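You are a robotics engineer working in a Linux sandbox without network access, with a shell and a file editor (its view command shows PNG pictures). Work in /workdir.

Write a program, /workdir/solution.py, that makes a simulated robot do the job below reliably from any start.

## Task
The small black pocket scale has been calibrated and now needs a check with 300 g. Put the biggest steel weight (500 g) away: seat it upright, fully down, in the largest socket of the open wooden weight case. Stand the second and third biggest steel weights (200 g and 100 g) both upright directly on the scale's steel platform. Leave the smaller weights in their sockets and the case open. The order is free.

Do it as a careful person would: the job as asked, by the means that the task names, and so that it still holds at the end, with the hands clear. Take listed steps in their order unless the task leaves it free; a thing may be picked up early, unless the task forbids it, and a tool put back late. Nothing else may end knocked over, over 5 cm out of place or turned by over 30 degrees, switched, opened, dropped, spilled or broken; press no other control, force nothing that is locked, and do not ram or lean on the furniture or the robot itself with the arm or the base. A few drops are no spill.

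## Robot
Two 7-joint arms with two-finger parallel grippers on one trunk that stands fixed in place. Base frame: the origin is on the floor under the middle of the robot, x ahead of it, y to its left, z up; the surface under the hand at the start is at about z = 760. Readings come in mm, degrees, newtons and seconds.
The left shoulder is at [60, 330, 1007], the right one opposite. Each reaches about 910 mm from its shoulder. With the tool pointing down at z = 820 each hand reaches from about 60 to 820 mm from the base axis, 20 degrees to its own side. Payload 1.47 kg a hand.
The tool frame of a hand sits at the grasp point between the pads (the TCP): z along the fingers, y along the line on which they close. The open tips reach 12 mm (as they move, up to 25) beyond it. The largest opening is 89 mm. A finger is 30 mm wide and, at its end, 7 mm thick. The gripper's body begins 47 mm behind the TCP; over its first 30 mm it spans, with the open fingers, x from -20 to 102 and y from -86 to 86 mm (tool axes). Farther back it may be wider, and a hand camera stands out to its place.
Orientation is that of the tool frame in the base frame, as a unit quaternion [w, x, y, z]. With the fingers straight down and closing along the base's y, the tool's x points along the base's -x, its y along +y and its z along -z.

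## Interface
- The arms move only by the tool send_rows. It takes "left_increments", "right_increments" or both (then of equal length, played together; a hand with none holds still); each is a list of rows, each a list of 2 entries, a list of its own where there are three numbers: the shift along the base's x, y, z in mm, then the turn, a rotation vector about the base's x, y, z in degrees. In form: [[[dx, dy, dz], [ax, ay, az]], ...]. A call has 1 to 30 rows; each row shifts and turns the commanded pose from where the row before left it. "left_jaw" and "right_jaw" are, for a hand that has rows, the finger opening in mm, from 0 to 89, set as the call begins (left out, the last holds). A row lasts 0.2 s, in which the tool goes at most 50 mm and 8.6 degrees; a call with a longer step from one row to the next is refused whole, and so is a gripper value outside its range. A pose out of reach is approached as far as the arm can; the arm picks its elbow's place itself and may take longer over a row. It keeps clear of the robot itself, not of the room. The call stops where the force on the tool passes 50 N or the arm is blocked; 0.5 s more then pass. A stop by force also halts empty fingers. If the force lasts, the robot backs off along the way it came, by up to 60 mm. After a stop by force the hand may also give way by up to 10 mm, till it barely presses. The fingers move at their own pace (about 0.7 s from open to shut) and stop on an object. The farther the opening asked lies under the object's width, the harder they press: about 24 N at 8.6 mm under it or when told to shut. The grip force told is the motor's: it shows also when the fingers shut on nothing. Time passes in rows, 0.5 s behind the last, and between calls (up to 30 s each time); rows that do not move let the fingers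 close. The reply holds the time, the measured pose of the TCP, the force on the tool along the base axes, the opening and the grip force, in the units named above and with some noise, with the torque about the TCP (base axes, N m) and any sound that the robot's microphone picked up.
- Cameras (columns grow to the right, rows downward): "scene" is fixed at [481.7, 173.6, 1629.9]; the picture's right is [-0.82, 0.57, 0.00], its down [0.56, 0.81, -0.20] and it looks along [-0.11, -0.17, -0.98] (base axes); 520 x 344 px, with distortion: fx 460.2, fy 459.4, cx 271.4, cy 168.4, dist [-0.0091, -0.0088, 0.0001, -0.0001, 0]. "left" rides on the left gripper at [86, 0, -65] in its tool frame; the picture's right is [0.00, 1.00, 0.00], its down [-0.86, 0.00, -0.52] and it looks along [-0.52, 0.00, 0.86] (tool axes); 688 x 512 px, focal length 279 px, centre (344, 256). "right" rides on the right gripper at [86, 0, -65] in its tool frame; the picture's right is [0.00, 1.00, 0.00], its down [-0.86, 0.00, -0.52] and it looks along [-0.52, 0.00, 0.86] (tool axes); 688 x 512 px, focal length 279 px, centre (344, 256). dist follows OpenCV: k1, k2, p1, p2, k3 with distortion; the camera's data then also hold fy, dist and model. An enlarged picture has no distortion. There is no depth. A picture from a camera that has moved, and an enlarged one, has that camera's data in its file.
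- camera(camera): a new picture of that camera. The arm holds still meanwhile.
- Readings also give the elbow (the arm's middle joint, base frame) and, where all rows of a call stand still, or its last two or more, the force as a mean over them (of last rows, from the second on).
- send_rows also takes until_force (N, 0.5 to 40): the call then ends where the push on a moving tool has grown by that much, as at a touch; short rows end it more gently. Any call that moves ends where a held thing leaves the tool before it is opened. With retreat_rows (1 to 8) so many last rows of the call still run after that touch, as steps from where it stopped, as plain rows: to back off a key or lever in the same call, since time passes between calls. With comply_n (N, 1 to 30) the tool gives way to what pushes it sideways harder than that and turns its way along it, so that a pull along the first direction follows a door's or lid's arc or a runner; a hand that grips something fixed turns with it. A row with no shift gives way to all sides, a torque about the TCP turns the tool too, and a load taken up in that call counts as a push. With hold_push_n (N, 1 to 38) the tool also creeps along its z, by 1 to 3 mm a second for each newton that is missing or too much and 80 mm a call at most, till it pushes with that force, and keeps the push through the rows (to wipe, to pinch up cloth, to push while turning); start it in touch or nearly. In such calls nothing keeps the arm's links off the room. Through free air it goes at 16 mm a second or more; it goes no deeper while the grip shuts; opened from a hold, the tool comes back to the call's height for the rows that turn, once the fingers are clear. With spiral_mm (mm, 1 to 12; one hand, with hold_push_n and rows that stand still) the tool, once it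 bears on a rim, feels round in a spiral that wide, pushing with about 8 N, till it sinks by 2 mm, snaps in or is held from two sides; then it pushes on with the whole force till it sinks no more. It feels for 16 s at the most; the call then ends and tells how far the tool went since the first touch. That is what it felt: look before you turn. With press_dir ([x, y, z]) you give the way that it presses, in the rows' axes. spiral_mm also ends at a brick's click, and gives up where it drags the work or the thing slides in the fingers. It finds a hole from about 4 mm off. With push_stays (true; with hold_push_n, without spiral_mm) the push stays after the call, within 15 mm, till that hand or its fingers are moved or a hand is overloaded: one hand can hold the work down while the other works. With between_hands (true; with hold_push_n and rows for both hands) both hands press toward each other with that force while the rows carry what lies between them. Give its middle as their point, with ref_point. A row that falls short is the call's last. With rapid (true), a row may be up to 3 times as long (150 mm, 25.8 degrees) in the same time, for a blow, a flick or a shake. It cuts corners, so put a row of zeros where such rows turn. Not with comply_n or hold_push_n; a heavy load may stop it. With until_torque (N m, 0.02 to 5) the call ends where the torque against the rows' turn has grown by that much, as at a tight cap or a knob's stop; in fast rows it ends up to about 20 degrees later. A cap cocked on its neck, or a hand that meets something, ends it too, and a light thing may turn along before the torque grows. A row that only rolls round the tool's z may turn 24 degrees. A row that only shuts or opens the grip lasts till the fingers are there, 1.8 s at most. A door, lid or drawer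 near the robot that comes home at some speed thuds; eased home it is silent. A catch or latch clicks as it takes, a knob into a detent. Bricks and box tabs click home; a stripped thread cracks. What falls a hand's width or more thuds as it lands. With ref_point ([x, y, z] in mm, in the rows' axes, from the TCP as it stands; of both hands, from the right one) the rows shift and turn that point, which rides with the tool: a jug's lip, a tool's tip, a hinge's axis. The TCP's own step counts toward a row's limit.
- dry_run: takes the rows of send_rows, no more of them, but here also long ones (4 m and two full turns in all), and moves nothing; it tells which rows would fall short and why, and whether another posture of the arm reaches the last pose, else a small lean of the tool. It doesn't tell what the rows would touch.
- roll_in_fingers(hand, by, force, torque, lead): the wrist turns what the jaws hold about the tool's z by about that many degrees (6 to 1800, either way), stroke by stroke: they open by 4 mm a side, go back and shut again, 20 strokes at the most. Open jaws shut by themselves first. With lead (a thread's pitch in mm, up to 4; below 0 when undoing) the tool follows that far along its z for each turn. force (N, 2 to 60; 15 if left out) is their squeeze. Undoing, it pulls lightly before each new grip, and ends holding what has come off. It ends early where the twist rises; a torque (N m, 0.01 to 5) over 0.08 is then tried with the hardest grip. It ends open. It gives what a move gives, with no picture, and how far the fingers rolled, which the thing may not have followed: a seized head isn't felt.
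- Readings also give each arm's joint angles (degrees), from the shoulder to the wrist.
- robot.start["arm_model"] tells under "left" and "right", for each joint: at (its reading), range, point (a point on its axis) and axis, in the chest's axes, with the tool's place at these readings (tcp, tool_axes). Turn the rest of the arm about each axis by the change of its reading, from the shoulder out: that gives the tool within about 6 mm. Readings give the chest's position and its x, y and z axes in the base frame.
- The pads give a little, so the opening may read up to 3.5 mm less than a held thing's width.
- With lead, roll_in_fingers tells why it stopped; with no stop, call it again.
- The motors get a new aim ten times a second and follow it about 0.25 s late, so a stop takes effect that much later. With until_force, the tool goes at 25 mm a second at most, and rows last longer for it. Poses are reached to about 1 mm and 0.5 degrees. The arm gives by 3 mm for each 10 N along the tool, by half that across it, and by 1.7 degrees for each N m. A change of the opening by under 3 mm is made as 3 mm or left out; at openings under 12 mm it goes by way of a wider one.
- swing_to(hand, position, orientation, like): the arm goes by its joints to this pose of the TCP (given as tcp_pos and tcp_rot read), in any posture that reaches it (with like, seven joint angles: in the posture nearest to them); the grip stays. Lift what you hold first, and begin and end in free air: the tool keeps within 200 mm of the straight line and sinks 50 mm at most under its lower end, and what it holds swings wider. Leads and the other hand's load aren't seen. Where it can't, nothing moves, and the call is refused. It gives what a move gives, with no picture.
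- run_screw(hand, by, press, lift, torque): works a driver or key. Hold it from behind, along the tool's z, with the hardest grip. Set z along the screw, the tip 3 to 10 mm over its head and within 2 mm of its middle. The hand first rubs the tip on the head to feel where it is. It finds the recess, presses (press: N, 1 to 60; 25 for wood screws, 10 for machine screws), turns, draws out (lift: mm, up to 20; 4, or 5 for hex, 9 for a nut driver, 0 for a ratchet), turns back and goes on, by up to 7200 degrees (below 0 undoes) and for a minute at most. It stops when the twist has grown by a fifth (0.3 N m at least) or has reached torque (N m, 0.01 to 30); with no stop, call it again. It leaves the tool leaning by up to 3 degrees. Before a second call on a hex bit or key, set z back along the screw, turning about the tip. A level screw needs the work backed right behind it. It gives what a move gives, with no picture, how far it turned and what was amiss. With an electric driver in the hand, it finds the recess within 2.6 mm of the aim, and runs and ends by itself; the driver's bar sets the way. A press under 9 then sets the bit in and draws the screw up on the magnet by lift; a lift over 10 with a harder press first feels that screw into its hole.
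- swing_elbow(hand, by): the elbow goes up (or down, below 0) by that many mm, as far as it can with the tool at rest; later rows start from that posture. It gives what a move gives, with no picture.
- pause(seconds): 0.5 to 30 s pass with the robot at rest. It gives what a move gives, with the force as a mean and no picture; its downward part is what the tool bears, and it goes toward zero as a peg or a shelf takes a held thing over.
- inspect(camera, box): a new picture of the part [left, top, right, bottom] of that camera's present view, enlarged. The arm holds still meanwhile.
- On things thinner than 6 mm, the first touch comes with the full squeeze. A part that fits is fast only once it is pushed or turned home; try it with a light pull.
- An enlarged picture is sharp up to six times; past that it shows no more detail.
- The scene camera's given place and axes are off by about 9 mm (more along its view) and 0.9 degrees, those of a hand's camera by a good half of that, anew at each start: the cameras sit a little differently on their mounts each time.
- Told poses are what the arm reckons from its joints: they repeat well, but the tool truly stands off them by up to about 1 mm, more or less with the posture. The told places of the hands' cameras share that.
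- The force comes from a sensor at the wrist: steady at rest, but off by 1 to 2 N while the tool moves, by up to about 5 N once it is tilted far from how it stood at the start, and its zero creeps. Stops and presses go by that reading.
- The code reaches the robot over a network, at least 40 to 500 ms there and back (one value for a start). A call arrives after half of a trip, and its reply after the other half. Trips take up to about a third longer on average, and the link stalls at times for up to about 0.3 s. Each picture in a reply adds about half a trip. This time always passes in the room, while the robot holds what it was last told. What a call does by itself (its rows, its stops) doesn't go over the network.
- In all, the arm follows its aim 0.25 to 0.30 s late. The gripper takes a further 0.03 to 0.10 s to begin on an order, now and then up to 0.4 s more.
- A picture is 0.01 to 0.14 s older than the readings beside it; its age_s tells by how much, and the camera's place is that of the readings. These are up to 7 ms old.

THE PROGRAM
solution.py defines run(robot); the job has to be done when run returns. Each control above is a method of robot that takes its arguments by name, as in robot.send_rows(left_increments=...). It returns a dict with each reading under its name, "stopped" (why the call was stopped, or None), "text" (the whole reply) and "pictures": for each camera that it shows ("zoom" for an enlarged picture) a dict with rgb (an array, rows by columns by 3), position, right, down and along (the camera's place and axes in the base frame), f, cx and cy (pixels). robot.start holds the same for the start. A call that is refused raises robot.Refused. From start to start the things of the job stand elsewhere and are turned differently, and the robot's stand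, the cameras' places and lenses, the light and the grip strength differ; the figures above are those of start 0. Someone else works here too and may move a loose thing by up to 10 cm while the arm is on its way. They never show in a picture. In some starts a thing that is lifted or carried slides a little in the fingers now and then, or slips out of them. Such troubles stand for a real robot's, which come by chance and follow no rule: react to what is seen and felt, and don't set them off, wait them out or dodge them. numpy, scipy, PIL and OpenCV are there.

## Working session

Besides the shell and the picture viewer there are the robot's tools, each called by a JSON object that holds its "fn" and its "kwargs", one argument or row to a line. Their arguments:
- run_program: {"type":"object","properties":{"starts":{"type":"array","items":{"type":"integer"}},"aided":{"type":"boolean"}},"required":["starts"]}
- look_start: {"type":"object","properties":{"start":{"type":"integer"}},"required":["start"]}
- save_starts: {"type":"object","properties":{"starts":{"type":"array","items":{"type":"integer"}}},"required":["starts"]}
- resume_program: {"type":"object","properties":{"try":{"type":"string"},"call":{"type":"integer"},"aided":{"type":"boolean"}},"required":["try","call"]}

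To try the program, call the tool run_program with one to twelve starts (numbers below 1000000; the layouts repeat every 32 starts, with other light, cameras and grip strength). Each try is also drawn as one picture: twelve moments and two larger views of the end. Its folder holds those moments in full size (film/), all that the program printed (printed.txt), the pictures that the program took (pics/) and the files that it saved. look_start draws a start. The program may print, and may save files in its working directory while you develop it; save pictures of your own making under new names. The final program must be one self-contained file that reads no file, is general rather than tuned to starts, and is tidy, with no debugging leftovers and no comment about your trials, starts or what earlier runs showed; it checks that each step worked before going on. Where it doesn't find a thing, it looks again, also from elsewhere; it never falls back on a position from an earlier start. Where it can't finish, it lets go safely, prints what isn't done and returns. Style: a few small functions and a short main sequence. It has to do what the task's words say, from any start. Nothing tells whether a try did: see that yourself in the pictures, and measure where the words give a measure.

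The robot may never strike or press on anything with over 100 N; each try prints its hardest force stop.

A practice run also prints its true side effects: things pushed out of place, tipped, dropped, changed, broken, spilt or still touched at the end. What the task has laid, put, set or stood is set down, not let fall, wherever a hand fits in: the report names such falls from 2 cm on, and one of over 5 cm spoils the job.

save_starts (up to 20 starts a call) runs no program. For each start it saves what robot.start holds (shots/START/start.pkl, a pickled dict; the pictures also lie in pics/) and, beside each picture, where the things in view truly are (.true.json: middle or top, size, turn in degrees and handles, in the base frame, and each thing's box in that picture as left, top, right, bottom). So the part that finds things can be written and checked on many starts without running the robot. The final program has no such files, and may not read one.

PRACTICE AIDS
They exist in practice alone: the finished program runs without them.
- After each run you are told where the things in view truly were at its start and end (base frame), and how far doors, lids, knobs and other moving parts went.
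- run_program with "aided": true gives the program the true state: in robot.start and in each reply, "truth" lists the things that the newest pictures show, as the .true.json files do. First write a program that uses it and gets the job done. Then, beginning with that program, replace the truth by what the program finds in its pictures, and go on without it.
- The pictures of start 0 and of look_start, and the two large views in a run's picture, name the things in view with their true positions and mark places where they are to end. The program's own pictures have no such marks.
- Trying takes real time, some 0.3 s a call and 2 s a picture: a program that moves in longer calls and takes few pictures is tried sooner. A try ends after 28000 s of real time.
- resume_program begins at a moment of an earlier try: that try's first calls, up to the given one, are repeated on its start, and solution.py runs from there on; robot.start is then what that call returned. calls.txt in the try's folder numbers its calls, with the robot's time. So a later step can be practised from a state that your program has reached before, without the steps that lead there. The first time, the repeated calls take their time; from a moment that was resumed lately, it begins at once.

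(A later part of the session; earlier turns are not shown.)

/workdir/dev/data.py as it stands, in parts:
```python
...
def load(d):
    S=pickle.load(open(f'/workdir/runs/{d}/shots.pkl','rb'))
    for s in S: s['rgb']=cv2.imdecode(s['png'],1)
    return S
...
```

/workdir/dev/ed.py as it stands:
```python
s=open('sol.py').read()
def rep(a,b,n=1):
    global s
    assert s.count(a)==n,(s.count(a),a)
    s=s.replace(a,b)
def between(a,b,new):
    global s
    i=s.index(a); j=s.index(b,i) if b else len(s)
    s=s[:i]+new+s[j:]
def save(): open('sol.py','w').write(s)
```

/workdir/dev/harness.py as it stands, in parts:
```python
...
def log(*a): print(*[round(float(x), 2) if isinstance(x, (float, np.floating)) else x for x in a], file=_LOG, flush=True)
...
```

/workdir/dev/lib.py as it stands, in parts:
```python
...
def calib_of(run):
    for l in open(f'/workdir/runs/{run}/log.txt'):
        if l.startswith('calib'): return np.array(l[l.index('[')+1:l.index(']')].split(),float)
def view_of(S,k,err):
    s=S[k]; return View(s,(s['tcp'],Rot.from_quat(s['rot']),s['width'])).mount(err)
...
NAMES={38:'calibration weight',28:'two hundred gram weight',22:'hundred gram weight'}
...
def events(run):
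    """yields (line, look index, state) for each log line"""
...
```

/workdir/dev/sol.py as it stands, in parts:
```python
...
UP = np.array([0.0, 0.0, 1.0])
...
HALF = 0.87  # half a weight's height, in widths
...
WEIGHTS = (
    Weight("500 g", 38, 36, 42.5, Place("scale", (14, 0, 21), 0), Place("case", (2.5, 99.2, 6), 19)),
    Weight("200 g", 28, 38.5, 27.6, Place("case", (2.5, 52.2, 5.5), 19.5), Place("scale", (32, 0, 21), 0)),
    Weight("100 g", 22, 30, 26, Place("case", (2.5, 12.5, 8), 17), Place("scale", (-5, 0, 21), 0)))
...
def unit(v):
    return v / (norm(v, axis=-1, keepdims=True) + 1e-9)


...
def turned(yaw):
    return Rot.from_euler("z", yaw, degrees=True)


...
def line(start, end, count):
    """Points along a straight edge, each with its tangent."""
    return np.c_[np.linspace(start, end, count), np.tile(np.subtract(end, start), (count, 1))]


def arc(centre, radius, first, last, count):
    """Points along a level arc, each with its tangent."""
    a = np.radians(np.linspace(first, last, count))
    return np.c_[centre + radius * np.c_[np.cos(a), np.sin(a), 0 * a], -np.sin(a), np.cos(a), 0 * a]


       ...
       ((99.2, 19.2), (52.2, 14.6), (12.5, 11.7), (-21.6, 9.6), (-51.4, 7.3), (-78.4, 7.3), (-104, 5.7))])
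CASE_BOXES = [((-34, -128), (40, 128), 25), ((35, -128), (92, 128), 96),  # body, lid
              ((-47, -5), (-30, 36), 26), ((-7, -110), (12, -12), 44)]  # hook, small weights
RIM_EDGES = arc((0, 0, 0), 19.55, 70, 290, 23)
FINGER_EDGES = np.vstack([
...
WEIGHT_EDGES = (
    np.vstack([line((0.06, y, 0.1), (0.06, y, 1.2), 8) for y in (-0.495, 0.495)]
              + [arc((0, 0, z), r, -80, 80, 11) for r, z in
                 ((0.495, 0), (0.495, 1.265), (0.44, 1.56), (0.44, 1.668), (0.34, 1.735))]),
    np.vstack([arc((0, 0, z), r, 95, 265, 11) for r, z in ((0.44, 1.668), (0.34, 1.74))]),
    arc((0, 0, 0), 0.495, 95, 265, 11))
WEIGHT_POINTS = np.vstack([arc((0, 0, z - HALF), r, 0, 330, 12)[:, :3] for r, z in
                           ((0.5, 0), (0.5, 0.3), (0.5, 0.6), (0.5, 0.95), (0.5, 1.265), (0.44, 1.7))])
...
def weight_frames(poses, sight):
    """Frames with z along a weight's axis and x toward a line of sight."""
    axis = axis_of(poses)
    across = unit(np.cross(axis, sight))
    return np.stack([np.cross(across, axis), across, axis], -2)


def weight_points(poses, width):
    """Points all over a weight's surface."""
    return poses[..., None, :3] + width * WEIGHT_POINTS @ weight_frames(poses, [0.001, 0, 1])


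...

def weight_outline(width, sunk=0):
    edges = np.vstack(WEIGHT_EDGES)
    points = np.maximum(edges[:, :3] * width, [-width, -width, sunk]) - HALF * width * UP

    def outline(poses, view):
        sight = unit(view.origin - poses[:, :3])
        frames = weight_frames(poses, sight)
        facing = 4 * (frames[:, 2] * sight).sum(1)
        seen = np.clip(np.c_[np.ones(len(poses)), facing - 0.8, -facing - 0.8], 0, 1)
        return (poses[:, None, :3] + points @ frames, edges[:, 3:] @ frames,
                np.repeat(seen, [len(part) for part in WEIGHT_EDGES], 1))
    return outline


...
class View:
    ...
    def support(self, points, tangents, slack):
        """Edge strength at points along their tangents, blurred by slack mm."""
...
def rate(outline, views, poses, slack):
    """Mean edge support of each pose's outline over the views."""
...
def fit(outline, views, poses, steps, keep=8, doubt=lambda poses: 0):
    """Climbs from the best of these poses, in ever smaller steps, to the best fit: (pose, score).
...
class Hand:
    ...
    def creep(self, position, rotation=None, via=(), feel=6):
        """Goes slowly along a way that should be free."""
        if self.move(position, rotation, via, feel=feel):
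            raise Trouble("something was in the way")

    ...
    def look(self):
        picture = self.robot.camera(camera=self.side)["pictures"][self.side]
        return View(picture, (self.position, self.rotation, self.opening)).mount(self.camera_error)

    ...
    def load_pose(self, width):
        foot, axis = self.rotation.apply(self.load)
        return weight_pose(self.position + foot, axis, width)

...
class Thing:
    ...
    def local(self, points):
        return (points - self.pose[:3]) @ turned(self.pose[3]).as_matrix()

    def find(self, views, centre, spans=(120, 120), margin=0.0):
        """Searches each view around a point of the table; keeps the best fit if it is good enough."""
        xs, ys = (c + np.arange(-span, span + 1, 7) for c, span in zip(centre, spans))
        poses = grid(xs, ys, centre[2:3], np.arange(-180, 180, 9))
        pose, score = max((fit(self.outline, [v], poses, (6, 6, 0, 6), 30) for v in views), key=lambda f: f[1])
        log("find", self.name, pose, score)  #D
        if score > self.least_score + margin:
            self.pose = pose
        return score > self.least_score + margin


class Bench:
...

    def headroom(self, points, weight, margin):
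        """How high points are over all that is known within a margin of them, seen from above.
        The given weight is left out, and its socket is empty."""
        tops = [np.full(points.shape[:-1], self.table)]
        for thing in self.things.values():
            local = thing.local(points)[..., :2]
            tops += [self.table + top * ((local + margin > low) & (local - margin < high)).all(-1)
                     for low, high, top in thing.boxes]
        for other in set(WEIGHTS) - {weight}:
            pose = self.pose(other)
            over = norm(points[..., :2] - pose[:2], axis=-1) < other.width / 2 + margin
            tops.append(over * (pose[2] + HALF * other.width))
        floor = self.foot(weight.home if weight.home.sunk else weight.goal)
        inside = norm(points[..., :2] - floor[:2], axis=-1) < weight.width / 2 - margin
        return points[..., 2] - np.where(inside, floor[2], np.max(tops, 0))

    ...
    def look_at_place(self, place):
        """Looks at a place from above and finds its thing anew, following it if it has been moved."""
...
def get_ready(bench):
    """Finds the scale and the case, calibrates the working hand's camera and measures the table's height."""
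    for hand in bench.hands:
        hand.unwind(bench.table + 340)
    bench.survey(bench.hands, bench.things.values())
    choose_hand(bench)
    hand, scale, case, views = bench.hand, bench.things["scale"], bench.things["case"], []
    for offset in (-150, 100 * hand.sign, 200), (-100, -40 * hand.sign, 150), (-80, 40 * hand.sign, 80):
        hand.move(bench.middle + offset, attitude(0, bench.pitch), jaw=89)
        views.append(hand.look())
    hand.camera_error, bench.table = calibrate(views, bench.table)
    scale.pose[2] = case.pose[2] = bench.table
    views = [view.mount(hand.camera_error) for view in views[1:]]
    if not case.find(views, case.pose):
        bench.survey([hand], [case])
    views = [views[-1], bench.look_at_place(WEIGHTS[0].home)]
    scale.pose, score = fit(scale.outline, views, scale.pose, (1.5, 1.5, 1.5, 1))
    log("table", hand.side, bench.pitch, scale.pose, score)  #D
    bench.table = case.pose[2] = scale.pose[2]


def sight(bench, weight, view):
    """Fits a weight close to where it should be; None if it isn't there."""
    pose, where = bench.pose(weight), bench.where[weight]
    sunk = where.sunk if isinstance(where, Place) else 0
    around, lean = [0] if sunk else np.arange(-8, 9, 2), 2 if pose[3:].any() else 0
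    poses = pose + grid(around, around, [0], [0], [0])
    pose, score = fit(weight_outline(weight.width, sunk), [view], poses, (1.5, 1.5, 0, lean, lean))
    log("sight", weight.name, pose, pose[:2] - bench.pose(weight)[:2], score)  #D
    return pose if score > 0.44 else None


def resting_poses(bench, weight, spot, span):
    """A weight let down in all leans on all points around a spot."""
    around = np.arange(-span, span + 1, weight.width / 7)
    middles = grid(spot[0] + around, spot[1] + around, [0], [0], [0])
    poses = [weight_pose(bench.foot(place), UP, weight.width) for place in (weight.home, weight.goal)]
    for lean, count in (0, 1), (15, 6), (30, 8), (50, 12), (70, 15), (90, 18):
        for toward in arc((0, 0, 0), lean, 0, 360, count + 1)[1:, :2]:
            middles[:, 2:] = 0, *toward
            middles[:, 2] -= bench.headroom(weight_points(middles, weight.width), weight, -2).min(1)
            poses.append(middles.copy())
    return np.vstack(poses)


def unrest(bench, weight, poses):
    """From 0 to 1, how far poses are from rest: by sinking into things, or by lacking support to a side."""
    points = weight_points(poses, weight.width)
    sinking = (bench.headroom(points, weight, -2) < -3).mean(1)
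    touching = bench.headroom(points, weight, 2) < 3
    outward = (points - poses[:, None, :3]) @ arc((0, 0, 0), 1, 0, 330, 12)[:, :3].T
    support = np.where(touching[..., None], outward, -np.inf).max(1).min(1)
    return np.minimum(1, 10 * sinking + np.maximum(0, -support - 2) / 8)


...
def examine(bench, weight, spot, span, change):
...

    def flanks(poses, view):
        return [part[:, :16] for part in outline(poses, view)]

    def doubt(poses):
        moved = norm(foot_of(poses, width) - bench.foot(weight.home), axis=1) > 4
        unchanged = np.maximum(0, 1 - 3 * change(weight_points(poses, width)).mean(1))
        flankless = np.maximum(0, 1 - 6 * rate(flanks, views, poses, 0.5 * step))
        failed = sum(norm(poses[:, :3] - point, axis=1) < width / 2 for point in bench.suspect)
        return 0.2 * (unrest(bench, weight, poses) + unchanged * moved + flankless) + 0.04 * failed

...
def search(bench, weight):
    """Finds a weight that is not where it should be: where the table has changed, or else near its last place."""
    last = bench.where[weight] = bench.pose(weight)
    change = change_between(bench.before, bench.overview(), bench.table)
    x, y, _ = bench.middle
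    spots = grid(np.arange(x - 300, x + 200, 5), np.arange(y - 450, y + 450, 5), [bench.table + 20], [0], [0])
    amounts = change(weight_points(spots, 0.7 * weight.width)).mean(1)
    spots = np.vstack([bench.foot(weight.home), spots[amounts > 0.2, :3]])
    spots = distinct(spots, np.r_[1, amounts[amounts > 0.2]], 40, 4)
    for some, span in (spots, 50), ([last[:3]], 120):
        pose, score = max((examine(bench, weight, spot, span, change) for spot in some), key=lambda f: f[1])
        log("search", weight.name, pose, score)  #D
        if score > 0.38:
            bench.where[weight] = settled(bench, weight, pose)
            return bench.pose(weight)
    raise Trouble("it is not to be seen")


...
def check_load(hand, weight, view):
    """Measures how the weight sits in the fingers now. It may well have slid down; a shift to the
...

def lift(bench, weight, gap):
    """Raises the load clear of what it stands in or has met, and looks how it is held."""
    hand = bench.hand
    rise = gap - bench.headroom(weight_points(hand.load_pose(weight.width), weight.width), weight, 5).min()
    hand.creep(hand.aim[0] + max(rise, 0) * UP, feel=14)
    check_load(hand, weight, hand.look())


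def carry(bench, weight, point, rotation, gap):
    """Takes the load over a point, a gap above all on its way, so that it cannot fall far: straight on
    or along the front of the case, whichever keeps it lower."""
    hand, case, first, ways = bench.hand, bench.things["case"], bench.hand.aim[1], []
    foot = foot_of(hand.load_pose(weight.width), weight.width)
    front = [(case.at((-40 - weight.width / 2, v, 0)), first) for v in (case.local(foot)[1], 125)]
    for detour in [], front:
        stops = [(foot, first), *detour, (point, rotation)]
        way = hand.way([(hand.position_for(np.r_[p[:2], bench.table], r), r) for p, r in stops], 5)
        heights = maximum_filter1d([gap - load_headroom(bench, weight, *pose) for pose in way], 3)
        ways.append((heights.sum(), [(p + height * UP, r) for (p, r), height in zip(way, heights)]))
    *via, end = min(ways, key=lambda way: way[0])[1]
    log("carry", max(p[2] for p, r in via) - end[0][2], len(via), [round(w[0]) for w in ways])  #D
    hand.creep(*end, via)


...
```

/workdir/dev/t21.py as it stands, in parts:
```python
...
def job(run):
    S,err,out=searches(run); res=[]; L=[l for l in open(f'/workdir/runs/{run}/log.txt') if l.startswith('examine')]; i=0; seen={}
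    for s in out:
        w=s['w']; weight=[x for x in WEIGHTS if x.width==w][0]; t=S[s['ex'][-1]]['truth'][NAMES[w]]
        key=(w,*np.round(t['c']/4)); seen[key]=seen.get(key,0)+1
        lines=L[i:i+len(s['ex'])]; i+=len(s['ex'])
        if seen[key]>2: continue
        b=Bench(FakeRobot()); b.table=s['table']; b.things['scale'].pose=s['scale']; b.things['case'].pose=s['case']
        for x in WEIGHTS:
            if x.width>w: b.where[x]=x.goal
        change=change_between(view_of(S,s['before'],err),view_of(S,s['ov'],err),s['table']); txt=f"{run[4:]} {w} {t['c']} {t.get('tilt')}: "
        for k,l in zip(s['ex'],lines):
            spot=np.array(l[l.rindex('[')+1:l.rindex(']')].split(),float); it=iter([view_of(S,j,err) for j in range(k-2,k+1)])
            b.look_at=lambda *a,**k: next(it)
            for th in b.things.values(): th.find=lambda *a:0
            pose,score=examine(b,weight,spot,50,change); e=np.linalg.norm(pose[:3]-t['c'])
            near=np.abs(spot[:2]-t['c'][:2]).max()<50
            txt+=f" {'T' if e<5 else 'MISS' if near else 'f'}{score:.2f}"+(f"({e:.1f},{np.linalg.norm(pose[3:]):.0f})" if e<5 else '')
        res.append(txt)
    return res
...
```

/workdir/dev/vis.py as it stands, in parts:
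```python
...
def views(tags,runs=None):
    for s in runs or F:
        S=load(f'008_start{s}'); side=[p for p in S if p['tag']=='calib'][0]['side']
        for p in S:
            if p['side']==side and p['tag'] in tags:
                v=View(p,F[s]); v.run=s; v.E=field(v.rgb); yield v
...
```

```bash
cd /workdir/dev; cat > t25.py <<'E'
from lib import *
rows=[]; seen=set()
for run in sorted(glob.glob('/workdir/runs/0[12][0-9]_*'))[::-1]:
    run=run.split('/')[-1]; st=run.split('start')[1]
    if int(run[:3])<18 or st in seen: continue
    try: L=open(f'/workdir/runs/{run}/log.txt').read().splitlines()
    except: continue
    seen.add(st); S=data.load(run); err=calib_of(run)
    zc=float([l for l in L if l.startswith('calib')][0].split(']')[1].split()[0]); r=[int(st),zc]; cs=[]
    for l,k,b in events(run):
        if l.startswith('calib'): kc=k
        if l.startswith('table'):
            r.append(b.table); V=[view_of(S,j,err) for j in (kc-1,kc,k)]; sc,ca=b.things['scale'],b.things['case']
            r.append(fit(sc.outline,V,sc.pose,(1.5,1.5,1.5,1))[0][2]); r.append(fit(ca.outline,V,ca.pose,(1.5,1.5,1.5,1))[0][2]); pl=l
        if l.startswith('rim') or (l.startswith('find case') and prev.startswith('load 500') and not cs):
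            if not cs:
                v=view_of(S,k,err); ca=b.things['case']; p,s=fit(ca.outline,[v],ca.pose,(1.5,1.5,1.5,1)); cs=[p[2],s,fit(ca.outline,[v],ca.pose,(1.5,1.5,0,1))[1]]
        prev=l
    rows.append(r+(cs or [np.nan]*3))
R=np.array(rows); R[:,1:6]-=760; print('start grain scale2 scale3 case3 caseclose score_free score_fixed'); print(R); print(np.nanmean(R,0)); print(np.nanstd(R,0))
E
python t25.py
```

```text
start grain scale2 scale3 case3 caseclose score_free score_fixed
[[21.    0.26  1.79  1.79 -1.54 -1.54  0.67  0.4 ]
 [20.   -0.23  0.33  0.48 -0.14  0.55  0.69  0.68]
 [19.   -0.65  0.02  0.15 -0.14  0.23  0.76  0.74]
 [18.   -0.95  0.45  0.45 -0.76 -0.26  0.53  0.5 ]
 [17.   -0.4   0.61  0.71  0.19  0.26  0.6   0.59]
 [14.   -0.68  0.3   0.32  0.82  0.48  0.76  0.75]
 [13.    0.61  1.17  1.34  1.27  1.27  0.7   0.7 ]
 [ 5.   -0.01  0.01  0.18 -0.09  0.16  0.67  0.66]
 [30.    0.94  0.69  0.91  0.3   0.19  0.7   0.67]
 [11.    0.88  1.35  1.62  1.32  0.51  0.73  0.64]
 [10.    0.9   0.92  1.02 -0.14 -0.25  0.67  0.6 ]
 [ 3.    1.31  0.59  0.62  1.24 -0.16  0.62  0.61]
 [16.    0.16  1.    0.94  1.73  1.16  0.72  0.72]
 [ 0.    0.67  0.52  0.66 -0.32 -0.27  0.71  0.65]
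 [ 7.   -0.11  0.76  0.81 -0.91 -0.38  0.71  0.54]
 [ 1.   -1.47 -0.99 -1.07 -1.5  -1.15  0.62  0.61]
 [ 9.   -0.29  0.6   0.59 -0.14 -0.04  0.66  0.63]
 [15.   -0.42  0.02  0.01  0.17 -0.48  0.63  0.63]
 [ 8.   -0.35  0.73  0.67  1.1   1.09  0.63  0.62]
 [12.   -0.18  0.44  0.39  1.31  0.18  0.71  0.68]]
[12.45 -0.    0.57  0.63  0.19  0.08  0.67  0.63]
[7.26 0.7  0.56 0.6  0.93 0.68 0.05 0.08]
```

```bash
cd /workdir/dev; cat > t19.py <<'E'
from lib import *
W={'500':38,'200':28,'100':22}; rows=[]
ST=np.vstack([line((0.495*np.cos(a),0.495*np.sin(a),0.15),(0.495*np.cos(a),0.495*np.sin(a),1.15),5) for a in np.radians(np.linspace(-50,50,7))])
for run in sorted(glob.glob('/workdir/runs/02[135]_*')):
    run=run.split('/')[-1]; S=data.load(run); err=calib_of(run); seen=set()
    for l,k,b in events(run):
        if not l.startswith('examine'): continue
        pose=np.array(l[l.index('[')+1:l.index(']')].split(),float); w=W[l.split()[1]]; key=(w,*np.round(pose[:3]/6))
        if key in seen or pose[0]>880: continue
        seen.add(key); views=[view_of(S,j,err) for j in range(k-2,k+1)]
        t=S[k]['truth'][NAMES[w]]; ok=np.linalg.norm(t['c']-pose[:3])<5; G=[]
        for v in views:
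            p,tg,sn=weight_outline(w)(pose[None],v); s=v.support(p,tg,0.03)[0]
            F=weight_frames(pose[None],unit(v.origin-pose[None,:3])); st=v.support(pose[:3]+(ST[:,:3]*w-HALF*w*UP)@F,ST[:,3:]@F,0.03)[0]
            G.append([np.average(s,weights=sn[0]),s[:16].mean(),np.average(s[16:],weights=sn[0,16:]),st.mean()])
        rows.append((ok,w,np.linalg.norm(pose[3:]),*np.mean(G,0),int(run[-2:].replace('t',''))))
R=np.array(rows); print('all flank arcs streak')
for ok in 1,0:
    r=R[R[:,0]==ok]
    for name,m in (('up',r[:,2]<15),('lean',(r[:,2]>=15)&(r[:,2]<70)),('lying',r[:,2]>=70)):
        print(ok,name,m.sum(),*np.percentile(r[m][:,3:7],[0,10,50,90,100],axis=0).T)
f=R[(R[:,0]==0)&(R[:,3]>0.3)&(R[:,6]>0.15)]; print(f[:,1:])
f=R[(R[:,0]==1)&(R[:,3]<0.5)]; print(f[:,1:])
E
python t19.py
```

```text
all flank arcs streak
1 up 30 [0.39 0.51 0.74 0.84 0.93] [0.27 0.45 0.75 0.99 1.2 ] [0.36 0.53 0.73 0.82 0.89] [-0.28 -0.04  0.1   0.29  0.45]
1 lean 2 [0.45 0.47 0.52 0.58 0.6 ] [0.41 0.43 0.49 0.56 0.57] [0.45 0.47 0.53 0.59 0.6 ] [0.31 0.32 0.34 0.36 0.36]
1 lying 16 [0.4  0.42 0.55 0.66 0.74] [0.47 0.47 0.83 1.05 1.11] [0.38 0.39 0.49 0.62 0.68] [0.42 0.45 0.57 0.62 0.65]
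0 up 5 [0.11 0.11 0.12 0.23 0.3 ] [0.25 0.29 0.37 0.54 0.56] [0.04 0.05 0.08 0.18 0.24] [-0.13 -0.09 -0.01  0.1   0.15]
0 lean 108 [0.09 0.2  0.37 0.48 0.57] [-0.41 -0.19 -0.05  0.69  0.97] [0.02 0.24 0.4  0.65 0.82] [-0.48 -0.32 -0.17  0.24  0.47]
0 lying 68 [0.03 0.19 0.31 0.4  0.7 ] [-0.21  0.26  0.5   0.78  1.28] [-0.07  0.08  0.27  0.38  0.6 ] [-0.21 -0.03  0.09  0.3   0.37]
[[ 22.    58.23   0.35   0.45   0.32   0.19   1.  ]
 [ 28.    94.96   0.34   0.59   0.28   0.24  16.  ]
 [ 22.    89.39   0.45   1.12   0.3    0.23  16.  ]
 [ 22.    88.17   0.44   0.94   0.33   0.37  16.  ]
 [ 38.   101.66   0.38   0.95   0.23   0.35   3.  ]
 [ 28.    89.54   0.34   0.74   0.25   0.31   3.  ]
 [ 28.    96.84   0.35   0.61   0.29   0.25   3.  ]
 [ 28.    79.52   0.36   0.82   0.26   0.2    3.  ]
 [ 28.    41.65   0.4    0.81   0.31   0.2    3.  ]
 [ 28.    86.26   0.31   0.64   0.23   0.17   3.  ]
 [ 28.   103.21   0.34   0.47   0.31   0.23   7.  ]
 [ 22.    44.59   0.37   0.85   0.27   0.29   5.  ]
 [ 38.    98.98   0.36   0.43   0.35   0.24  18.  ]
 [ 38.    89.87   0.32   0.45   0.28   0.33  18.  ]
 [ 38.   106.39   0.34   0.5    0.31   0.16  18.  ]
 [ 22.    42.98   0.32   0.71   0.24   0.28  18.  ]
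 [ 22.    46.73   0.34   0.63   0.28   0.29  18.  ]
 [ 28.    43.34   0.4    0.73   0.33   0.32  19.  ]
 [ 22.    49.53   0.39   0.97   0.26   0.18  19.  ]
 [ 28.    48.18   0.42   0.96   0.31   0.24  20.  ]
 [ 28.    46.45   0.41   0.74   0.34   0.17  20.  ]
 [ 22.    43.24   0.38   0.95   0.26   0.47  20.  ]
 [ 38.    30.82   0.31   0.39   0.29   0.39  21.  ]
 [ 38.    42.11   0.33   0.49   0.28   0.25  21.  ]
 [ 38.    41.58   0.35   0.54   0.29   0.31  21.  ]
 [ 38.    45.26   0.32   0.41   0.29   0.29  21.  ]
 [ 38.    55.47   0.32   0.48   0.27   0.2   21.  ]
 [ 38.    55.81   0.33   0.36   0.32   0.19  21.  ]]
[[22.    0.89  0.49  0.51  0.49  0.09  1.  ]
 [28.    1.1   0.48  0.46  0.48 -0.02 16.  ]
 [38.    0.49  0.39  0.51  0.36  0.21  3.  ]
 [28.   43.06  0.45  0.41  0.45  0.36  7.  ]
 [22.   90.19  0.5   0.97  0.39  0.59  5.  ]
 [38.   90.92  0.4   0.47  0.39  0.46 18.  ]
 [38.   90.9   0.4   0.47  0.38  0.43 18.  ]
 [38.   89.03  0.49  0.84  0.42  0.42 18.  ]
 [22.   85.56  0.44  0.47  0.43  0.49 20.  ]]
```

```bash
cd /workdir/dev; cat > e.py <<'E'
exec(open('ed.py').read())
# streaks
rep('''WEIGHT_POINTS = ''','''# What a leaning weight mirrors is drawn out into streaks along its body.
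STREAKS = np.vstack([line((x, y, 0.15), (x, y, 1.15), 4) for x, y in arc((0, 0, 0), 0.495, -50, 50, 7)[:, :2]])
WEIGHT_POINTS = ''')
rep('''def weight_outline(width, sunk=0):
    edges = np.vstack(WEIGHT_EDGES)
''','''def weight_outline(width, sunk=0, parts=WEIGHT_EDGES):
    edges = np.vstack(parts)
''')
rep("np.repeat(seen, [len(part) for part in WEIGHT_EDGES], 1))","np.repeat(seen[:, :len(parts)], [len(part) for part in parts], 1))")
between('    def flanks(poses, view):','    def doubt(poses):\n        moved','')
rep('''        flankless = np.maximum(0, 1 - 6 * rate(flanks, views, poses, 0.5 * step))
''','''        leaning = np.clip(norm(poses[:, 3:], axis=1) / 15 - 1, 0, 1)
        dull = np.maximum(0, 1 - 3 * rate(weight_outline(width, parts=[STREAKS]), views, poses, 0))
''')
rep("unchanged * moved + flankless)","unchanged * moved + dull * leaning)")
rep("if score > 0.38:","if score > 0.33:")
rep("    return pose if score > 0.44 else None","    return pose if score > (0.44 if isinstance(where, Place) else 0.3) else None")
# hollow lid
rep('''CASE_BOXES = [((-34, -128), (40, 128), 25), ((35, -128), (92, 128), 96),  # body, lid
              ((-47, -5), (-30, 36), 26), ((-7, -110), (12, -12), 44)]  # hook, small weights
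''','''LID = ((35, -128), (92, 128), 96)
CASE_BOXES = [LID, ((-34, -128), (92, 128), 25),
              ((-47, -5), (-30, 36), 26), ((-7, -110), (12, -12), 44)]  # the hook, the small weights
''')
rep('''    def headroom(self, points, weight, margin):
        """How high points are over all that is known within a margin of them, seen from above.
        The given weight is left out, and its socket is empty."""
''','''    def headroom(self, points, weight, margin, lid=True):
        """How high points are over all that is known within a margin of them, seen from above.
        The given weight is left out, and its socket is empty. The lid is hollow and may be left out too."""
''')
rep("for low, high, top in thing.boxes]","for low, high, top in thing.boxes if lid or (low, high, top) != LID]")
rep("weight_points(middles, weight.width), weight, -2).min(1)","weight_points(middles, weight.width), weight, -2, lid=False).min(1)")
rep("bench.headroom(points, weight, -2) < -3","bench.headroom(points, weight, -2, lid=False) < -3")
between('def lift(bench','def carry(','''def lift(bench, weight, gap):
    """Raises the load clear of what it stands in or has met, and out of the lid; looks how it is held."""
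    hand, case = bench.hand, bench.things["case"]
    points = weight_points(hand.load_pose(weight.width), weight.width)
    rise = max(0, gap - bench.headroom(points, weight, 5, lid=False).min())
    depth, along, _ = case.local(points).T
    inside = np.clip(depth[np.abs(along) < LID[1][1] - 5].max(initial=0) + 6 - LID[0][0], 0, 25)
    hand.creep(hand.aim[0] + turned(case.pose[3]).apply([-inside, 0, rise]), feel=14)
    check_load(hand, weight, hand.look())


''')
# table height
between('    views = [views[-1], bench.look_at_place','def sight(bench','''    views.append(bench.look_at_place(WEIGHTS[0].home))
    heights = [fit(thing.outline, views, thing.pose, (1.5, 1.5, 1.5, 1))[0][2] for thing in (scale, case)]
    scale.pose[2] = case.pose[2] = bench.table = np.mean([bench.table, *heights])
    log("table", hand.side, bench.pitch, scale.pose, *heights)  #D


''')
rep('''        log("find", self.name, pose, score)  #D
''','''        score = max(fit(self.outline, [view], pose, (1, 1, 1, 0.5))[1] for view in views)  # the height may be a bit off
        log("find", self.name, pose, score)  #D
''')
save()
E
python e.py; python -m pyflakes sol.py | grep -v "'log'"; sed -i 's/if seen\[key\]>2/if seen[key]>1/; s/^            spot=np.array(l\[l.rindex/            if float(l[l.rindex("[")+1:].split()[0])>880: continue\n&/' t21.py; time python t21.py 025 021_start7 021_start16 023_start5
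```

```text
start18 38 [681. -34. 779.] 90:  f0.20 T0.41(0.6,90) f0.24 T0.40(0.4,91)
start18 38 [666. -15. 779.] 90:  f0.21 T0.49(0.6,89) f0.23 T0.48(0.8,89)
start18 28 [658.  -8. 784.] 0:  f0.33 T0.64(0.7,1) T0.70(0.6,1) T0.60(0.6,1)
start18 22 [ 622. -100.  779.] 0:  f0.31 T0.58(0.9,1) f0.34
start18 22 [625. -55. 779.] 0:  f0.31 T0.62(0.6,0) f0.32
start19 38 [600. 167. 814.] 6:  T0.93(0.4,7) T0.77(0.3,7) T0.78(0.2,7) T0.90(0.4,7)
start19 38 [597.  97. 779.] 90:  f0.26 T0.66(0.4,90) f0.19 T0.62(1.0,88)
start19 38 [584. 115. 779.] 90:  f0.29 T0.73(0.6,89) f0.17 T0.70(0.6,89)
start19 28 [560.  97. 784.] 0:  f0.40 T0.80(0.6,1) f0.30
start19 22 [537.   2. 779.] 0:  f0.37 T0.82(1.1,1) f0.13
start19 22 [517.  52. 779.] 0:  f0.37 T0.77(0.7,0)
start19 22 [535.  93. 779.] 0:  f0.36 T0.81(0.5,0)
start20 38 [579. 193. 793.] 0:  f0.22 T0.82(0.6,0) f0.18 T0.72(0.5,1)
start20 38 [531. 166. 793.] 0:  f0.22 T0.80(0.3,0) f0.21 T0.95(0.5,1)
start20 38 [548. 181. 779.] 90:  f0.21 T0.66(0.7,89) f0.22 T0.63(0.8,90)
start20 28 [561. 189. 784.] 0:  f0.32 T0.87(1.5,0) f0.31 T0.70(1.2,0)
start20 22 [562. 207. 771.] 90:  f0.39 T0.57(1.3,85) f0.42
start20 22 [571. 169. 771.] 90:  f0.29 T0.64(1.0,90) f0.36
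start20 22 [580. 198. 771.] 90:  f0.32 T0.52(0.5,92) f0.33 f0.25
start20 22 [569. 172. 771.] 90:  f0.38 T0.57(2.1,90) f0.26 f0.44
start21 38 [539.  27. 810.] 27:  f0.20 T0.38(1.1,46) f0.19 f0.14
start7 38 [575. 241. 779.] 90:  f0.38 T0.49(1.9,92) f0.16 T0.55(0.4,88)
start7 38 [513. 212. 779.] 90:  f0.22 T0.51(1.0,89) f0.16 T0.48(1.1,89)
start7 38 [576. 239. 793.] 0:  f0.24 T0.79(0.8,0) T0.79(0.8,1) f0.15
start7 28 [519.  95. 788.] 38:  T0.46(3.0,42) T0.43(1.5,40) f0.18 f0.16
start16 38 [677. -38. 793.] 0:  f0.23 T0.77(1.5,0) f0.14 T0.80(1.6,1)
start16 28 [ 673. -139.  790.] 0:  T0.62(1.6,1) f0.21 f0.22 T0.48(1.8,1)
start16 28 [ 612. -114.  784.] 0:  f0.44 T0.80(0.2,1) f0.18 f0.29
start16 22 [ 673. -178.  788.] 0:  T0.56(1.2,1) f0.28 T0.22(1.9,2) T0.31(2.0,1)
start16 22 [621. -99. 771.] 90:  f0.36 f0.04
start16 22 [648. -19. 771.] 90:  f0.09
start16 22 [672.  -7. 771.] 90:  f0.35 T0.67(1.2,90) T0.66(1.3,90) f0.28
start16 22 [670.  62. 801.] 0:  f0.34
start5 28 [ 623. -232.  790.] 0:  T0.51(1.3,1)
start5 22 [ 531. -389.  771.] 90:  f0.35 T0.50(1.2,90)
python3.13: No module named pyflakes

real	6m22.429s
user	11m7.682s
sys	0m24.913s
```

```bash
cd /workdir; ls; ls dev; cat dev/build.sh; wc -l dev/sol.py; sed -n 1,330p dev/sol.py
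```

```text
dev
pics
runs
shots
solution.py
start0
act.py
aided1.py
aided2.py
avg.py
bias.py
bias_rep.py
brief.sh
build.sh
cal.py
data.py
drop.py
e.py
ed.py
exam.pkl
exp1.py
exp2.py
fing.py
fing2.py
fix.pkl
fix2.pkl
fix3.pkl
hands.png
harness.py
items.pkl
lib.py
m.png
m1.py
m2.py
mont.py
mounts.py
prof.py
rep.py
rep2.py
rows.npy
scenes0.png
scenes1.png
see.py
sol.py
sol_v1.py
sol_v2.py
sol_v3.py
summ.py
t1.py
t10.py
t11.py
t12.py
t13.py
t14.py
t15.py
t16.py
t17.py
t18.py
t19.py
t2.py
t20.py
t21.py
t22.py
t23.py
t24.py
t25.py
t3.py
t4.py
t4.txt
t5.py
t6.py
t7.py
t8.py
t9.py
vis.py
cd /workdir/dev; cat sol.py harness.py $@ > ../solution.py; python -m pyflakes ../solution.py 2>/dev/null | grep -v HOOK
949 dev/sol.py
"""Seats the 500 g weight in its socket and stands the 200 g and 100 g weights on the scale.

Things are found by fitting their outlines to the edges in a hand camera's pictures. Lengths are
in mm, angles in degrees. The pose of the scale or the case is (x, y, z, yaw), that of a weight
(x, y, z of its middle, lean toward x, lean toward y).
"""
import itertools
from collections import namedtuple
from contextlib import suppress

import cv2
import numpy as np
from numpy.linalg import norm
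from scipy.ndimage import map_coordinates, maximum_filter1d
from scipy.optimize import least_squares
from scipy.spatial.transform import Rotation as Rot

UP = np.array([0.0, 0.0, 1.0])
HIGH = 175  # height over the table at which the hand looks and travels
GAP = 10  # height over the things beneath at which a weight is carried
HALF = 0.87  # half a weight's height, in widths
POSTURE = [60, -25, -22, 115, -10, 88, -140]  # joint angles with the elbow up and the wrist unwound

# A place for a weight's foot, in the frame of a thing, and how deep it lies under the thing's top.
Place = namedtuple("Place", "thing foot sunk")
# In its socket, a weight is gripped pinch over its foot, with the jaws at opening.
Weight = namedtuple("Weight", "name width pinch opening home goal")
# The TCP's offset from a weight's middle, the opening to come with, and the size between the pads.
Grasp = namedtuple("Grasp", "rotation offset opening size")
WEIGHTS = (
    Weight("500 g", 38, 36, 42.5, Place("scale", (14, 0, 21), 0), Place("case", (2.5, 99.2, 6), 19)),
    Weight("200 g", 28, 38.5, 27.6, Place("case", (2.5, 52.2, 5.5), 19.5), Place("scale", (32, 0, 21), 0)),
    Weight("100 g", 22, 30, 26, Place("case", (2.5, 12.5, 8), 17), Place("scale", (-5, 0, 21), 0)))


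class Trouble(Exception):
    """A step did not work."""


class FellShort(Trouble):
    """The arm did not reach a pose."""


# ---------------------------------------------------------------- shapes

def unit(v):
    return v / (norm(v, axis=-1, keepdims=True) + 1e-9)


def grid(*axes):
    return np.stack(np.meshgrid(*axes, indexing="ij"), -1).reshape(-1, len(axes))


def turned(yaw):
    return Rot.from_euler("z", yaw, degrees=True)


def attitude(yaw, pitch):
    """The fingers down, closing level, and the hand leaning by pitch toward its camera's side."""
    return Rot.from_euler("yz", [180 - pitch, yaw], degrees=True)


def line(start, end, count):
    """Points along a straight edge, each with its tangent."""
    return np.c_[np.linspace(start, end, count), np.tile(np.subtract(end, start), (count, 1))]


def arc(centre, radius, first, last, count):
    """Points along a level arc, each with its tangent."""
    a = np.radians(np.linspace(first, last, count))
    return np.c_[centre + radius * np.c_[np.cos(a), np.sin(a), 0 * a], -np.sin(a), np.cos(a), 0 * a]


SCALE_EDGES = np.vstack(
    [line((-52, y, 19), (50, y, 19), 9) for y in (-30.75, 30.75)]
    + [line((-52, y, 16), (52, y, 16), 6) for y in (-38.2, 38.2)]
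    + [line((x, -24, z), (x, 24, z), count) for x, z, count in
       ((-63.25, 2, 4), (-55.25, 18.7, 8), (-26.75, 18.7, 8), (54.5, 18.7, 4), (62.75, 17, 4))]
    + [line((x, -7, 19), (x, 22, 19), count) for x, count in ((-50.75, 5), (-33.75, 12))]
    + [line((-48, y, 19), (-36, y, 19), count) for y, count in ((-10.75, 6), (25.75, 3))])
SCALE_BOXES = [((-64, -39), (64, 39), 21)]  # two corners and the height
CASE_EDGES = np.vstack(
    [line((x, -122, z), (x, 122, z), 10) for x, z in ((-34, 0.5), (-34, 24.5), (33.25, 25), (36.5, 90))]
    + [line((-28, y, 25), (28, y, 25), 6) for y in (-126.7, 127.7)]
    + [line((37, y, 35), (37, y, 85), 5) for y in (-126.7, 127.7)]
    + [arc((2.7, y, 25), r, 90, 270, round(r * 0.7)) for y, r in
       ((99.2, 19.2), (52.2, 14.6), (12.5, 11.7), (-21.6, 9.6), (-51.4, 7.3), (-78.4, 7.3), (-104, 5.7))])
LID = ((35, -128), (92, 128), 96)
CASE_BOXES = [LID, ((-34, -128), (92, 128), 25),
              ((-47, -5), (-30, 36), 26), ((-7, -110), (12, -12), 44)]  # the hook, the small weights
RIM_EDGES = arc((0, 0, 0), 19.55, 70, 290, 23)
FINGER_EDGES = np.vstack([
    line((16.35, 2.8, -2.34), (16.35, 6, -2.34), 5), line((16.35, 6.89, -5), (16.35, 6.89, -14), 5),
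    line((-10, 0.07, -1.16), (10, 0.07, -1.16), 5), line((-14.12, 0.07, -18), (-14.12, 0.07, -5), 5)])
# A weight of width 1 as seen from its +x side: what always shows, what shows from above, from below.
WEIGHT_EDGES = (
    np.vstack([line((0.06, y, 0.1), (0.06, y, 1.2), 8) for y in (-0.495, 0.495)]
              + [arc((0, 0, z), r, -80, 80, 11) for r, z in
                 ((0.495, 0), (0.495, 1.265), (0.44, 1.56), (0.44, 1.668), (0.34, 1.735))]),
    np.vstack([arc((0, 0, z), r, 95, 265, 11) for r, z in ((0.44, 1.668), (0.34, 1.74))]),
    arc((0, 0, 0), 0.495, 95, 265, 11))
# What a leaning weight mirrors is drawn out into streaks along its body.
STREAKS = np.vstack([line((x, y, 0.15), (x, y, 1.15), 4) for x, y in arc((0, 0, 0), 0.495, -50, 50, 7)[:, :2]])
WEIGHT_POINTS = np.vstack([arc((0, 0, z - HALF), r, 0, 330, 12)[:, :3] for r, z in
                           ((0.5, 0), (0.5, 0.3), (0.5, 0.6), (0.5, 0.95), (0.5, 1.265), (0.44, 1.7))])


def finger_reach(opening):
    """How far the finger tips stand beyond the TCP."""
    return np.sqrt(55 ** 2 - (opening / 2 - 9) ** 2) - 29.9


def hand_points(opening):
    """Points that fill the fingers, their links, the gripper's body, its camera and the wrist."""
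    tip, y = finger_reach(opening), opening / 2
    boxes = [((-15, y, tip - 7.5), (15, y + 7, tip)), ((-15, y, tip - 38), (15, y + 13, tip - 7.5)),
             ((-15, y, -47), (15, y + 35, tip - 38)), ((-20, 0, -77), (20, 86, -47)),
             ((20, 0, -104), (112, 28, -48)), ((-45, 0, -250), (45, 45, -90))]
    half = np.vstack([grid(*np.linspace(low, high, 7).T) for low, high in boxes])
    return np.vstack([half, half * [1, -1, 1]])


def axis_of(poses):
    """A weight's direction from foot to knob."""
    lean = np.radians(poses[..., 3:5])
    angle = norm(lean, axis=-1, keepdims=True)
    return np.concatenate([unit(lean) * np.sin(angle), np.cos(angle)], -1)


def weight_pose(foot, axis, width):
    lean = unit(axis[..., :2]) * np.degrees(np.arccos(np.clip(axis[..., 2:], -1, 1)))
    return np.concatenate([foot + HALF * width * axis, lean], -1)


def foot_of(pose, width):
    return pose[..., :3] - HALF * width * axis_of(pose)


def weight_frames(poses, sight):
    """Frames with z along a weight's axis and x toward a line of sight."""
    axis = axis_of(poses)
    across = unit(np.cross(axis, sight))
    return np.stack([np.cross(across, axis), across, axis], -2)


def weight_points(poses, width):
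    """Points all over a weight's surface."""
    return poses[..., None, :3] + width * WEIGHT_POINTS @ weight_frames(poses, [0.001, 0, 1])


# An outline gives, for many poses and one view: points, their tangents and how far each is to be seen.

def thing_outline(edges):
    def outline(poses, view):
        frames = turned(poses[:, 3:4]).as_matrix().transpose(0, 2, 1)
        return poses[:, None, :3] + edges[:, :3] @ frames, edges[:, 3:] @ frames, 1.0
    return outline


def weight_outline(width, sunk=0, parts=WEIGHT_EDGES):
    edges = np.vstack(parts)
    points = np.maximum(edges[:, :3] * width, [-width, -width, sunk]) - HALF * width * UP

    def outline(poses, view):
        sight = unit(view.origin - poses[:, :3])
        frames = weight_frames(poses, sight)
        facing = 4 * (frames[:, 2] * sight).sum(1)
        seen = np.clip(np.c_[np.ones(len(poses)), facing - 0.8, -facing - 0.8], 0, 1)
        return (poses[:, None, :3] + points @ frames, edges[:, 3:] @ frames,
                np.repeat(seen[:, :len(parts)], [len(part) for part in parts], 1))
    return outline


def finger_outline(camera_shifts, view):
    position, rotation, opening = view.tool
    points, tangents = FINGER_EDGES[:, :3] + [0, opening / 2, finger_reach(opening)], FINGER_EDGES[:, 3:]
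    points, tangents = (rotation.apply(np.vstack([v, v * [1, -1, 1]])) for v in (points, tangents))
    return position + points - (camera_shifts @ view.axes)[:, None], tangents, 1.0


# ---------------------------------------------------------------- seeing

def edge_field(rgb):
    """Edge direction (as a doubled angle) and strength, evened out for light and contrast."""
    image = cv2.GaussianBlur(rgb.astype("f4"), (0, 0), 0.7)
    gx, gy = cv2.Scharr(image, -1, 1, 0) / 32, cv2.Scharr(image, -1, 0, 1) / 32
    xx, yy, xy = (gx * gx).mean(2), (gy * gy).mean(2), (gx * gy).mean(2)
    strength = np.sqrt(xx + yy) + 1e-6
    usual = cv2.GaussianBlur(strength + 0.035 * (image.mean(2) + 25), (0, 0), 2.5)
    return np.dstack([xx - yy, 2 * xy]) / (strength * usual)[..., None]


class View:
    """A hand camera's picture: projects points and tells how well they lie on edges."""

    def __init__(self, picture, tool):
        self.rgb, self.f, self.tool = picture["rgb"], picture["f"], tool
        self.centre = np.array([picture["cx"], picture["cy"]]) - 0.5
        self.told = np.array(picture["position"]), Rot.from_matrix([picture[k] for k in ("right", "down", "along")])
        self.fields = {0: edge_field(self.rgb)}
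        self.mount(np.zeros(6))

    def mount(self, error):
        """Applies the camera's mounting error: a shift and a turn in its own axes."""
        self.axes = (Rot.from_rotvec(-error[3:], degrees=True) * self.told[1]).as_matrix()
        self.origin = self.told[0] + error[:3] @ self.axes
        return self

    def pixels(self, points):
        c = (points - self.origin) @ self.axes.T
        return c[..., :2] / np.maximum(c[..., 2:], 1) * self.f + self.centre

    def on_plane(self, pixels, z):
        rays = np.c_[(pixels - self.centre) / self.f, np.ones(len(pixels))] @ self.axes
        return self.origin + rays * (z - self.origin[2]) / rays[:, 2:]

    def support(self, points, tangents, slack):
        """Edge strength at points along their tangents, blurred by slack mm."""
        axes = self.axes.astype("f4").T
        c, t = (points.astype("f4") - self.origin.astype("f4")) @ axes, tangents.astype("f4") @ axes
        depth = np.maximum(c[..., 2], 1)
        x, y = c[..., 0] / depth, c[..., 1] / depth
        tx, ty = t[..., 0] - x * t[..., 2], t[..., 1] - y * t[..., 2]
        blur = round(min(slack * self.f / np.median(depth[:, 0]), 8))
        if blur not in self.fields:
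            wide = cv2.GaussianBlur(self.fields[0], (0, 0), 3 * blur)
            self.fields[blur] = cv2.GaussianBlur(self.fields[0], (0, 0), blur) - 0.7 * wide
        cx, cy, f = np.float32([*self.centre, self.f])
        e = cv2.remap(self.fields[blur], x * f + cx, y * f + cy, cv2.INTER_LINEAR)
        return (e[..., 0] * (ty * ty - tx * tx) - e[..., 1] * 2 * tx * ty) / (tx * tx + ty * ty + 1e-9)


def rate(outline, views, poses, slack):
    """Mean edge support of each pose's outline over the views."""
    def part(some, view):
        points, tangents, seen = outline(some, view)
        support = view.support(points, tangents, slack)
        return np.average(support, 1, np.broadcast_to(seen, support.shape))
    return np.concatenate([np.mean([part(poses[i:i + 2000], view) for view in views], 0)
                           for i in range(0, len(poses), 2000)])


def distinct(poses, scores, apart, count):
    """The best poses, no two of them within apart of each other."""
    poses, kept = poses[np.argsort(-scores)[:5000]], []
    while len(poses) and len(kept) < count:
        kept.append(poses[0])
        poses = poses[(np.abs(poses - poses[0]) > apart).any(1)]
    return np.array(kept)


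def fit(outline, views, poses, steps, keep=8, doubt=lambda poses: 0):
    """Climbs from the best of these poses, in ever smaller steps, to the best fit: (pose, score).
    What makes a pose unlikely is taken off its score as doubt."""
    poses, steps = np.atleast_2d(poses).astype(float), np.array(steps, float)
    moves = grid(*[(0, -1, 1) if step else (0,) for step in steps])
    scores = rate(outline, views, poses, 0.6 * steps[:3].max()) - doubt(poses)
    while steps[:3].max() > 0.04:
        poses = distinct(poses, scores, 1.5 * steps, keep if steps[:3].max() > 0.5 else 2)
        steps *= 0.7
        trials = np.vstack(poses[:, None] + moves * steps)
        scores = rate(outline, views, trials, 0.6 * steps[:3].max()) - doubt(trials)
        best = scores.reshape(len(poses), -1).argmax(1) + len(moves) * np.arange(len(poses))
        poses, scores = trials[best], scores[best]
    return poses[scores.argmax()], scores.max()


def change_between(before, now, z):
    """For two views from nearly one place: a function that tells how much has changed at points, from 0 to 1."""
    a, b = (np.log(cv2.GaussianBlur(view.rgb.astype("f4"), (0, 0), 1) + 25) for view in (before, now))
    pixels = grid(*map(range, b.shape[:2]))[:, ::-1]
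    a = cv2.remap(a, before.pixels(now.on_plane(pixels, z)).reshape(len(b), -1, 2).astype("f4"), None, cv2.INTER_LINEAR)
    gain = np.median(b - a)
    a, b = (np.minimum(image, np.log(280) + min(gain, 0), dtype="f4") for image in (a + gain, b))
    excess = np.maximum(b - cv2.dilate(a, None), cv2.erode(a, None) - b).max(2)
    changed = cv2.GaussianBlur(np.clip(5 * excess - 0.2, 0, 1), (0, 0), 2)
    return lambda points: map_coordinates(changed, now.pixels(points).T[::-1], order=1).T


def grain_matches(a, b, z):
    """Pixel pairs of two views that show the same bit of the table's grain."""
    x0, y0, _ = (a.origin + b.origin) / 2
    places = grid(x0 + np.arange(380.0), y0 + np.arange(-260.0, 260), [z]).reshape(380, 520, 3)
    flat, pairs = [], []
    for view in a, b:
        grey = np.log(view.rgb[:280].sum(2, dtype="f4") + 30)
        grey = cv2.remap(grey, view.pixels(places).astype("f4"), None, cv2.INTER_LINEAR)
        flat.append(cv2.GaussianBlur(grey, (0, 0), 1) - cv2.GaussianBlur(grey, (0, 0), 3))
    for i, j in grid(range(30, 350, 16), range(30, 490, 16)):
        patch = flat[0][i - 16:i + 17, j - 16:j + 17]
        likeness = cv2.matchTemplate(flat[1][i - 28:i + 29, j - 28:j + 29], patch, cv2.TM_CCOEFF_NORMED)
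        _, best, _, (column, row) = cv2.minMaxLoc(likeness)
        if best > 0.6 and 0 < row < 24 and 0 < column < 24 and 0.001 < patch.std() < 0.05:
            before, after = (likeness[[row + d, row], [column, column + d]] for d in (-1, 1))
            bend = 2 * best - before - after
            if bend.min() > 0.01:
                shift = np.array([row, column]) - 12 + (after - before) / (2 * bend)
                pairs.append([a.pixels(places[i, j]), b.pixels(places[i, j] + [*shift, 0])])
    return np.array(pairs).reshape(-1, 2, 2)


def calibrate(views, table):
    """The camera's mounting error and the table's height, from views at one attitude: the grain
    gives the turn and the height over the table, the hand's own fingers give the shift."""
    matches = [(a, b, grain_matches(a, b, table)) for a, b in itertools.combinations(views, 2)]

    def misfit(x):
        for view in views:
            view.mount(np.r_[0, 0, 0, x[:3]])
        gaps = [a.on_plane(m[:, 0], table + x[3]) - b.on_plane(m[:, 1], table + x[3]) for a, b, m in matches]
        return np.r_[np.vstack(gaps)[:, :2].ravel(), x * [0.5, 0.5, 0.5, 0.02]]

    x = np.zeros(4)
    for spread in 3.0, 0.5:
        x = least_squares(misfit, x, loss="cauchy", f_scale=spread).x
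    misfit(x)
    shift, score = fit(finger_outline, views, grid(*[np.arange(-16, 17, 2)] * 3), (2, 2, 2))
    log("calib", np.r_[shift, x[:3]], table + x[3] + (shift @ views[0].axes)[2], score, [len(m[2]) for m in matches])  #D
    return np.r_[shift, x[:3]], table + x[3] + (shift @ views[0].axes)[2]


# ---------------------------------------------------------------- the hand

class Hand:
    """One arm with its gripper and camera. Its load is a held weight's foot and axis in the tool frame."""

    def __init__(self, robot, side):
        self.robot, self.side, self.sign = robot, side, 1 if side == "left" else -1
        self.camera_error, self.load = np.zeros(6), None
        self.note(robot.start)
```

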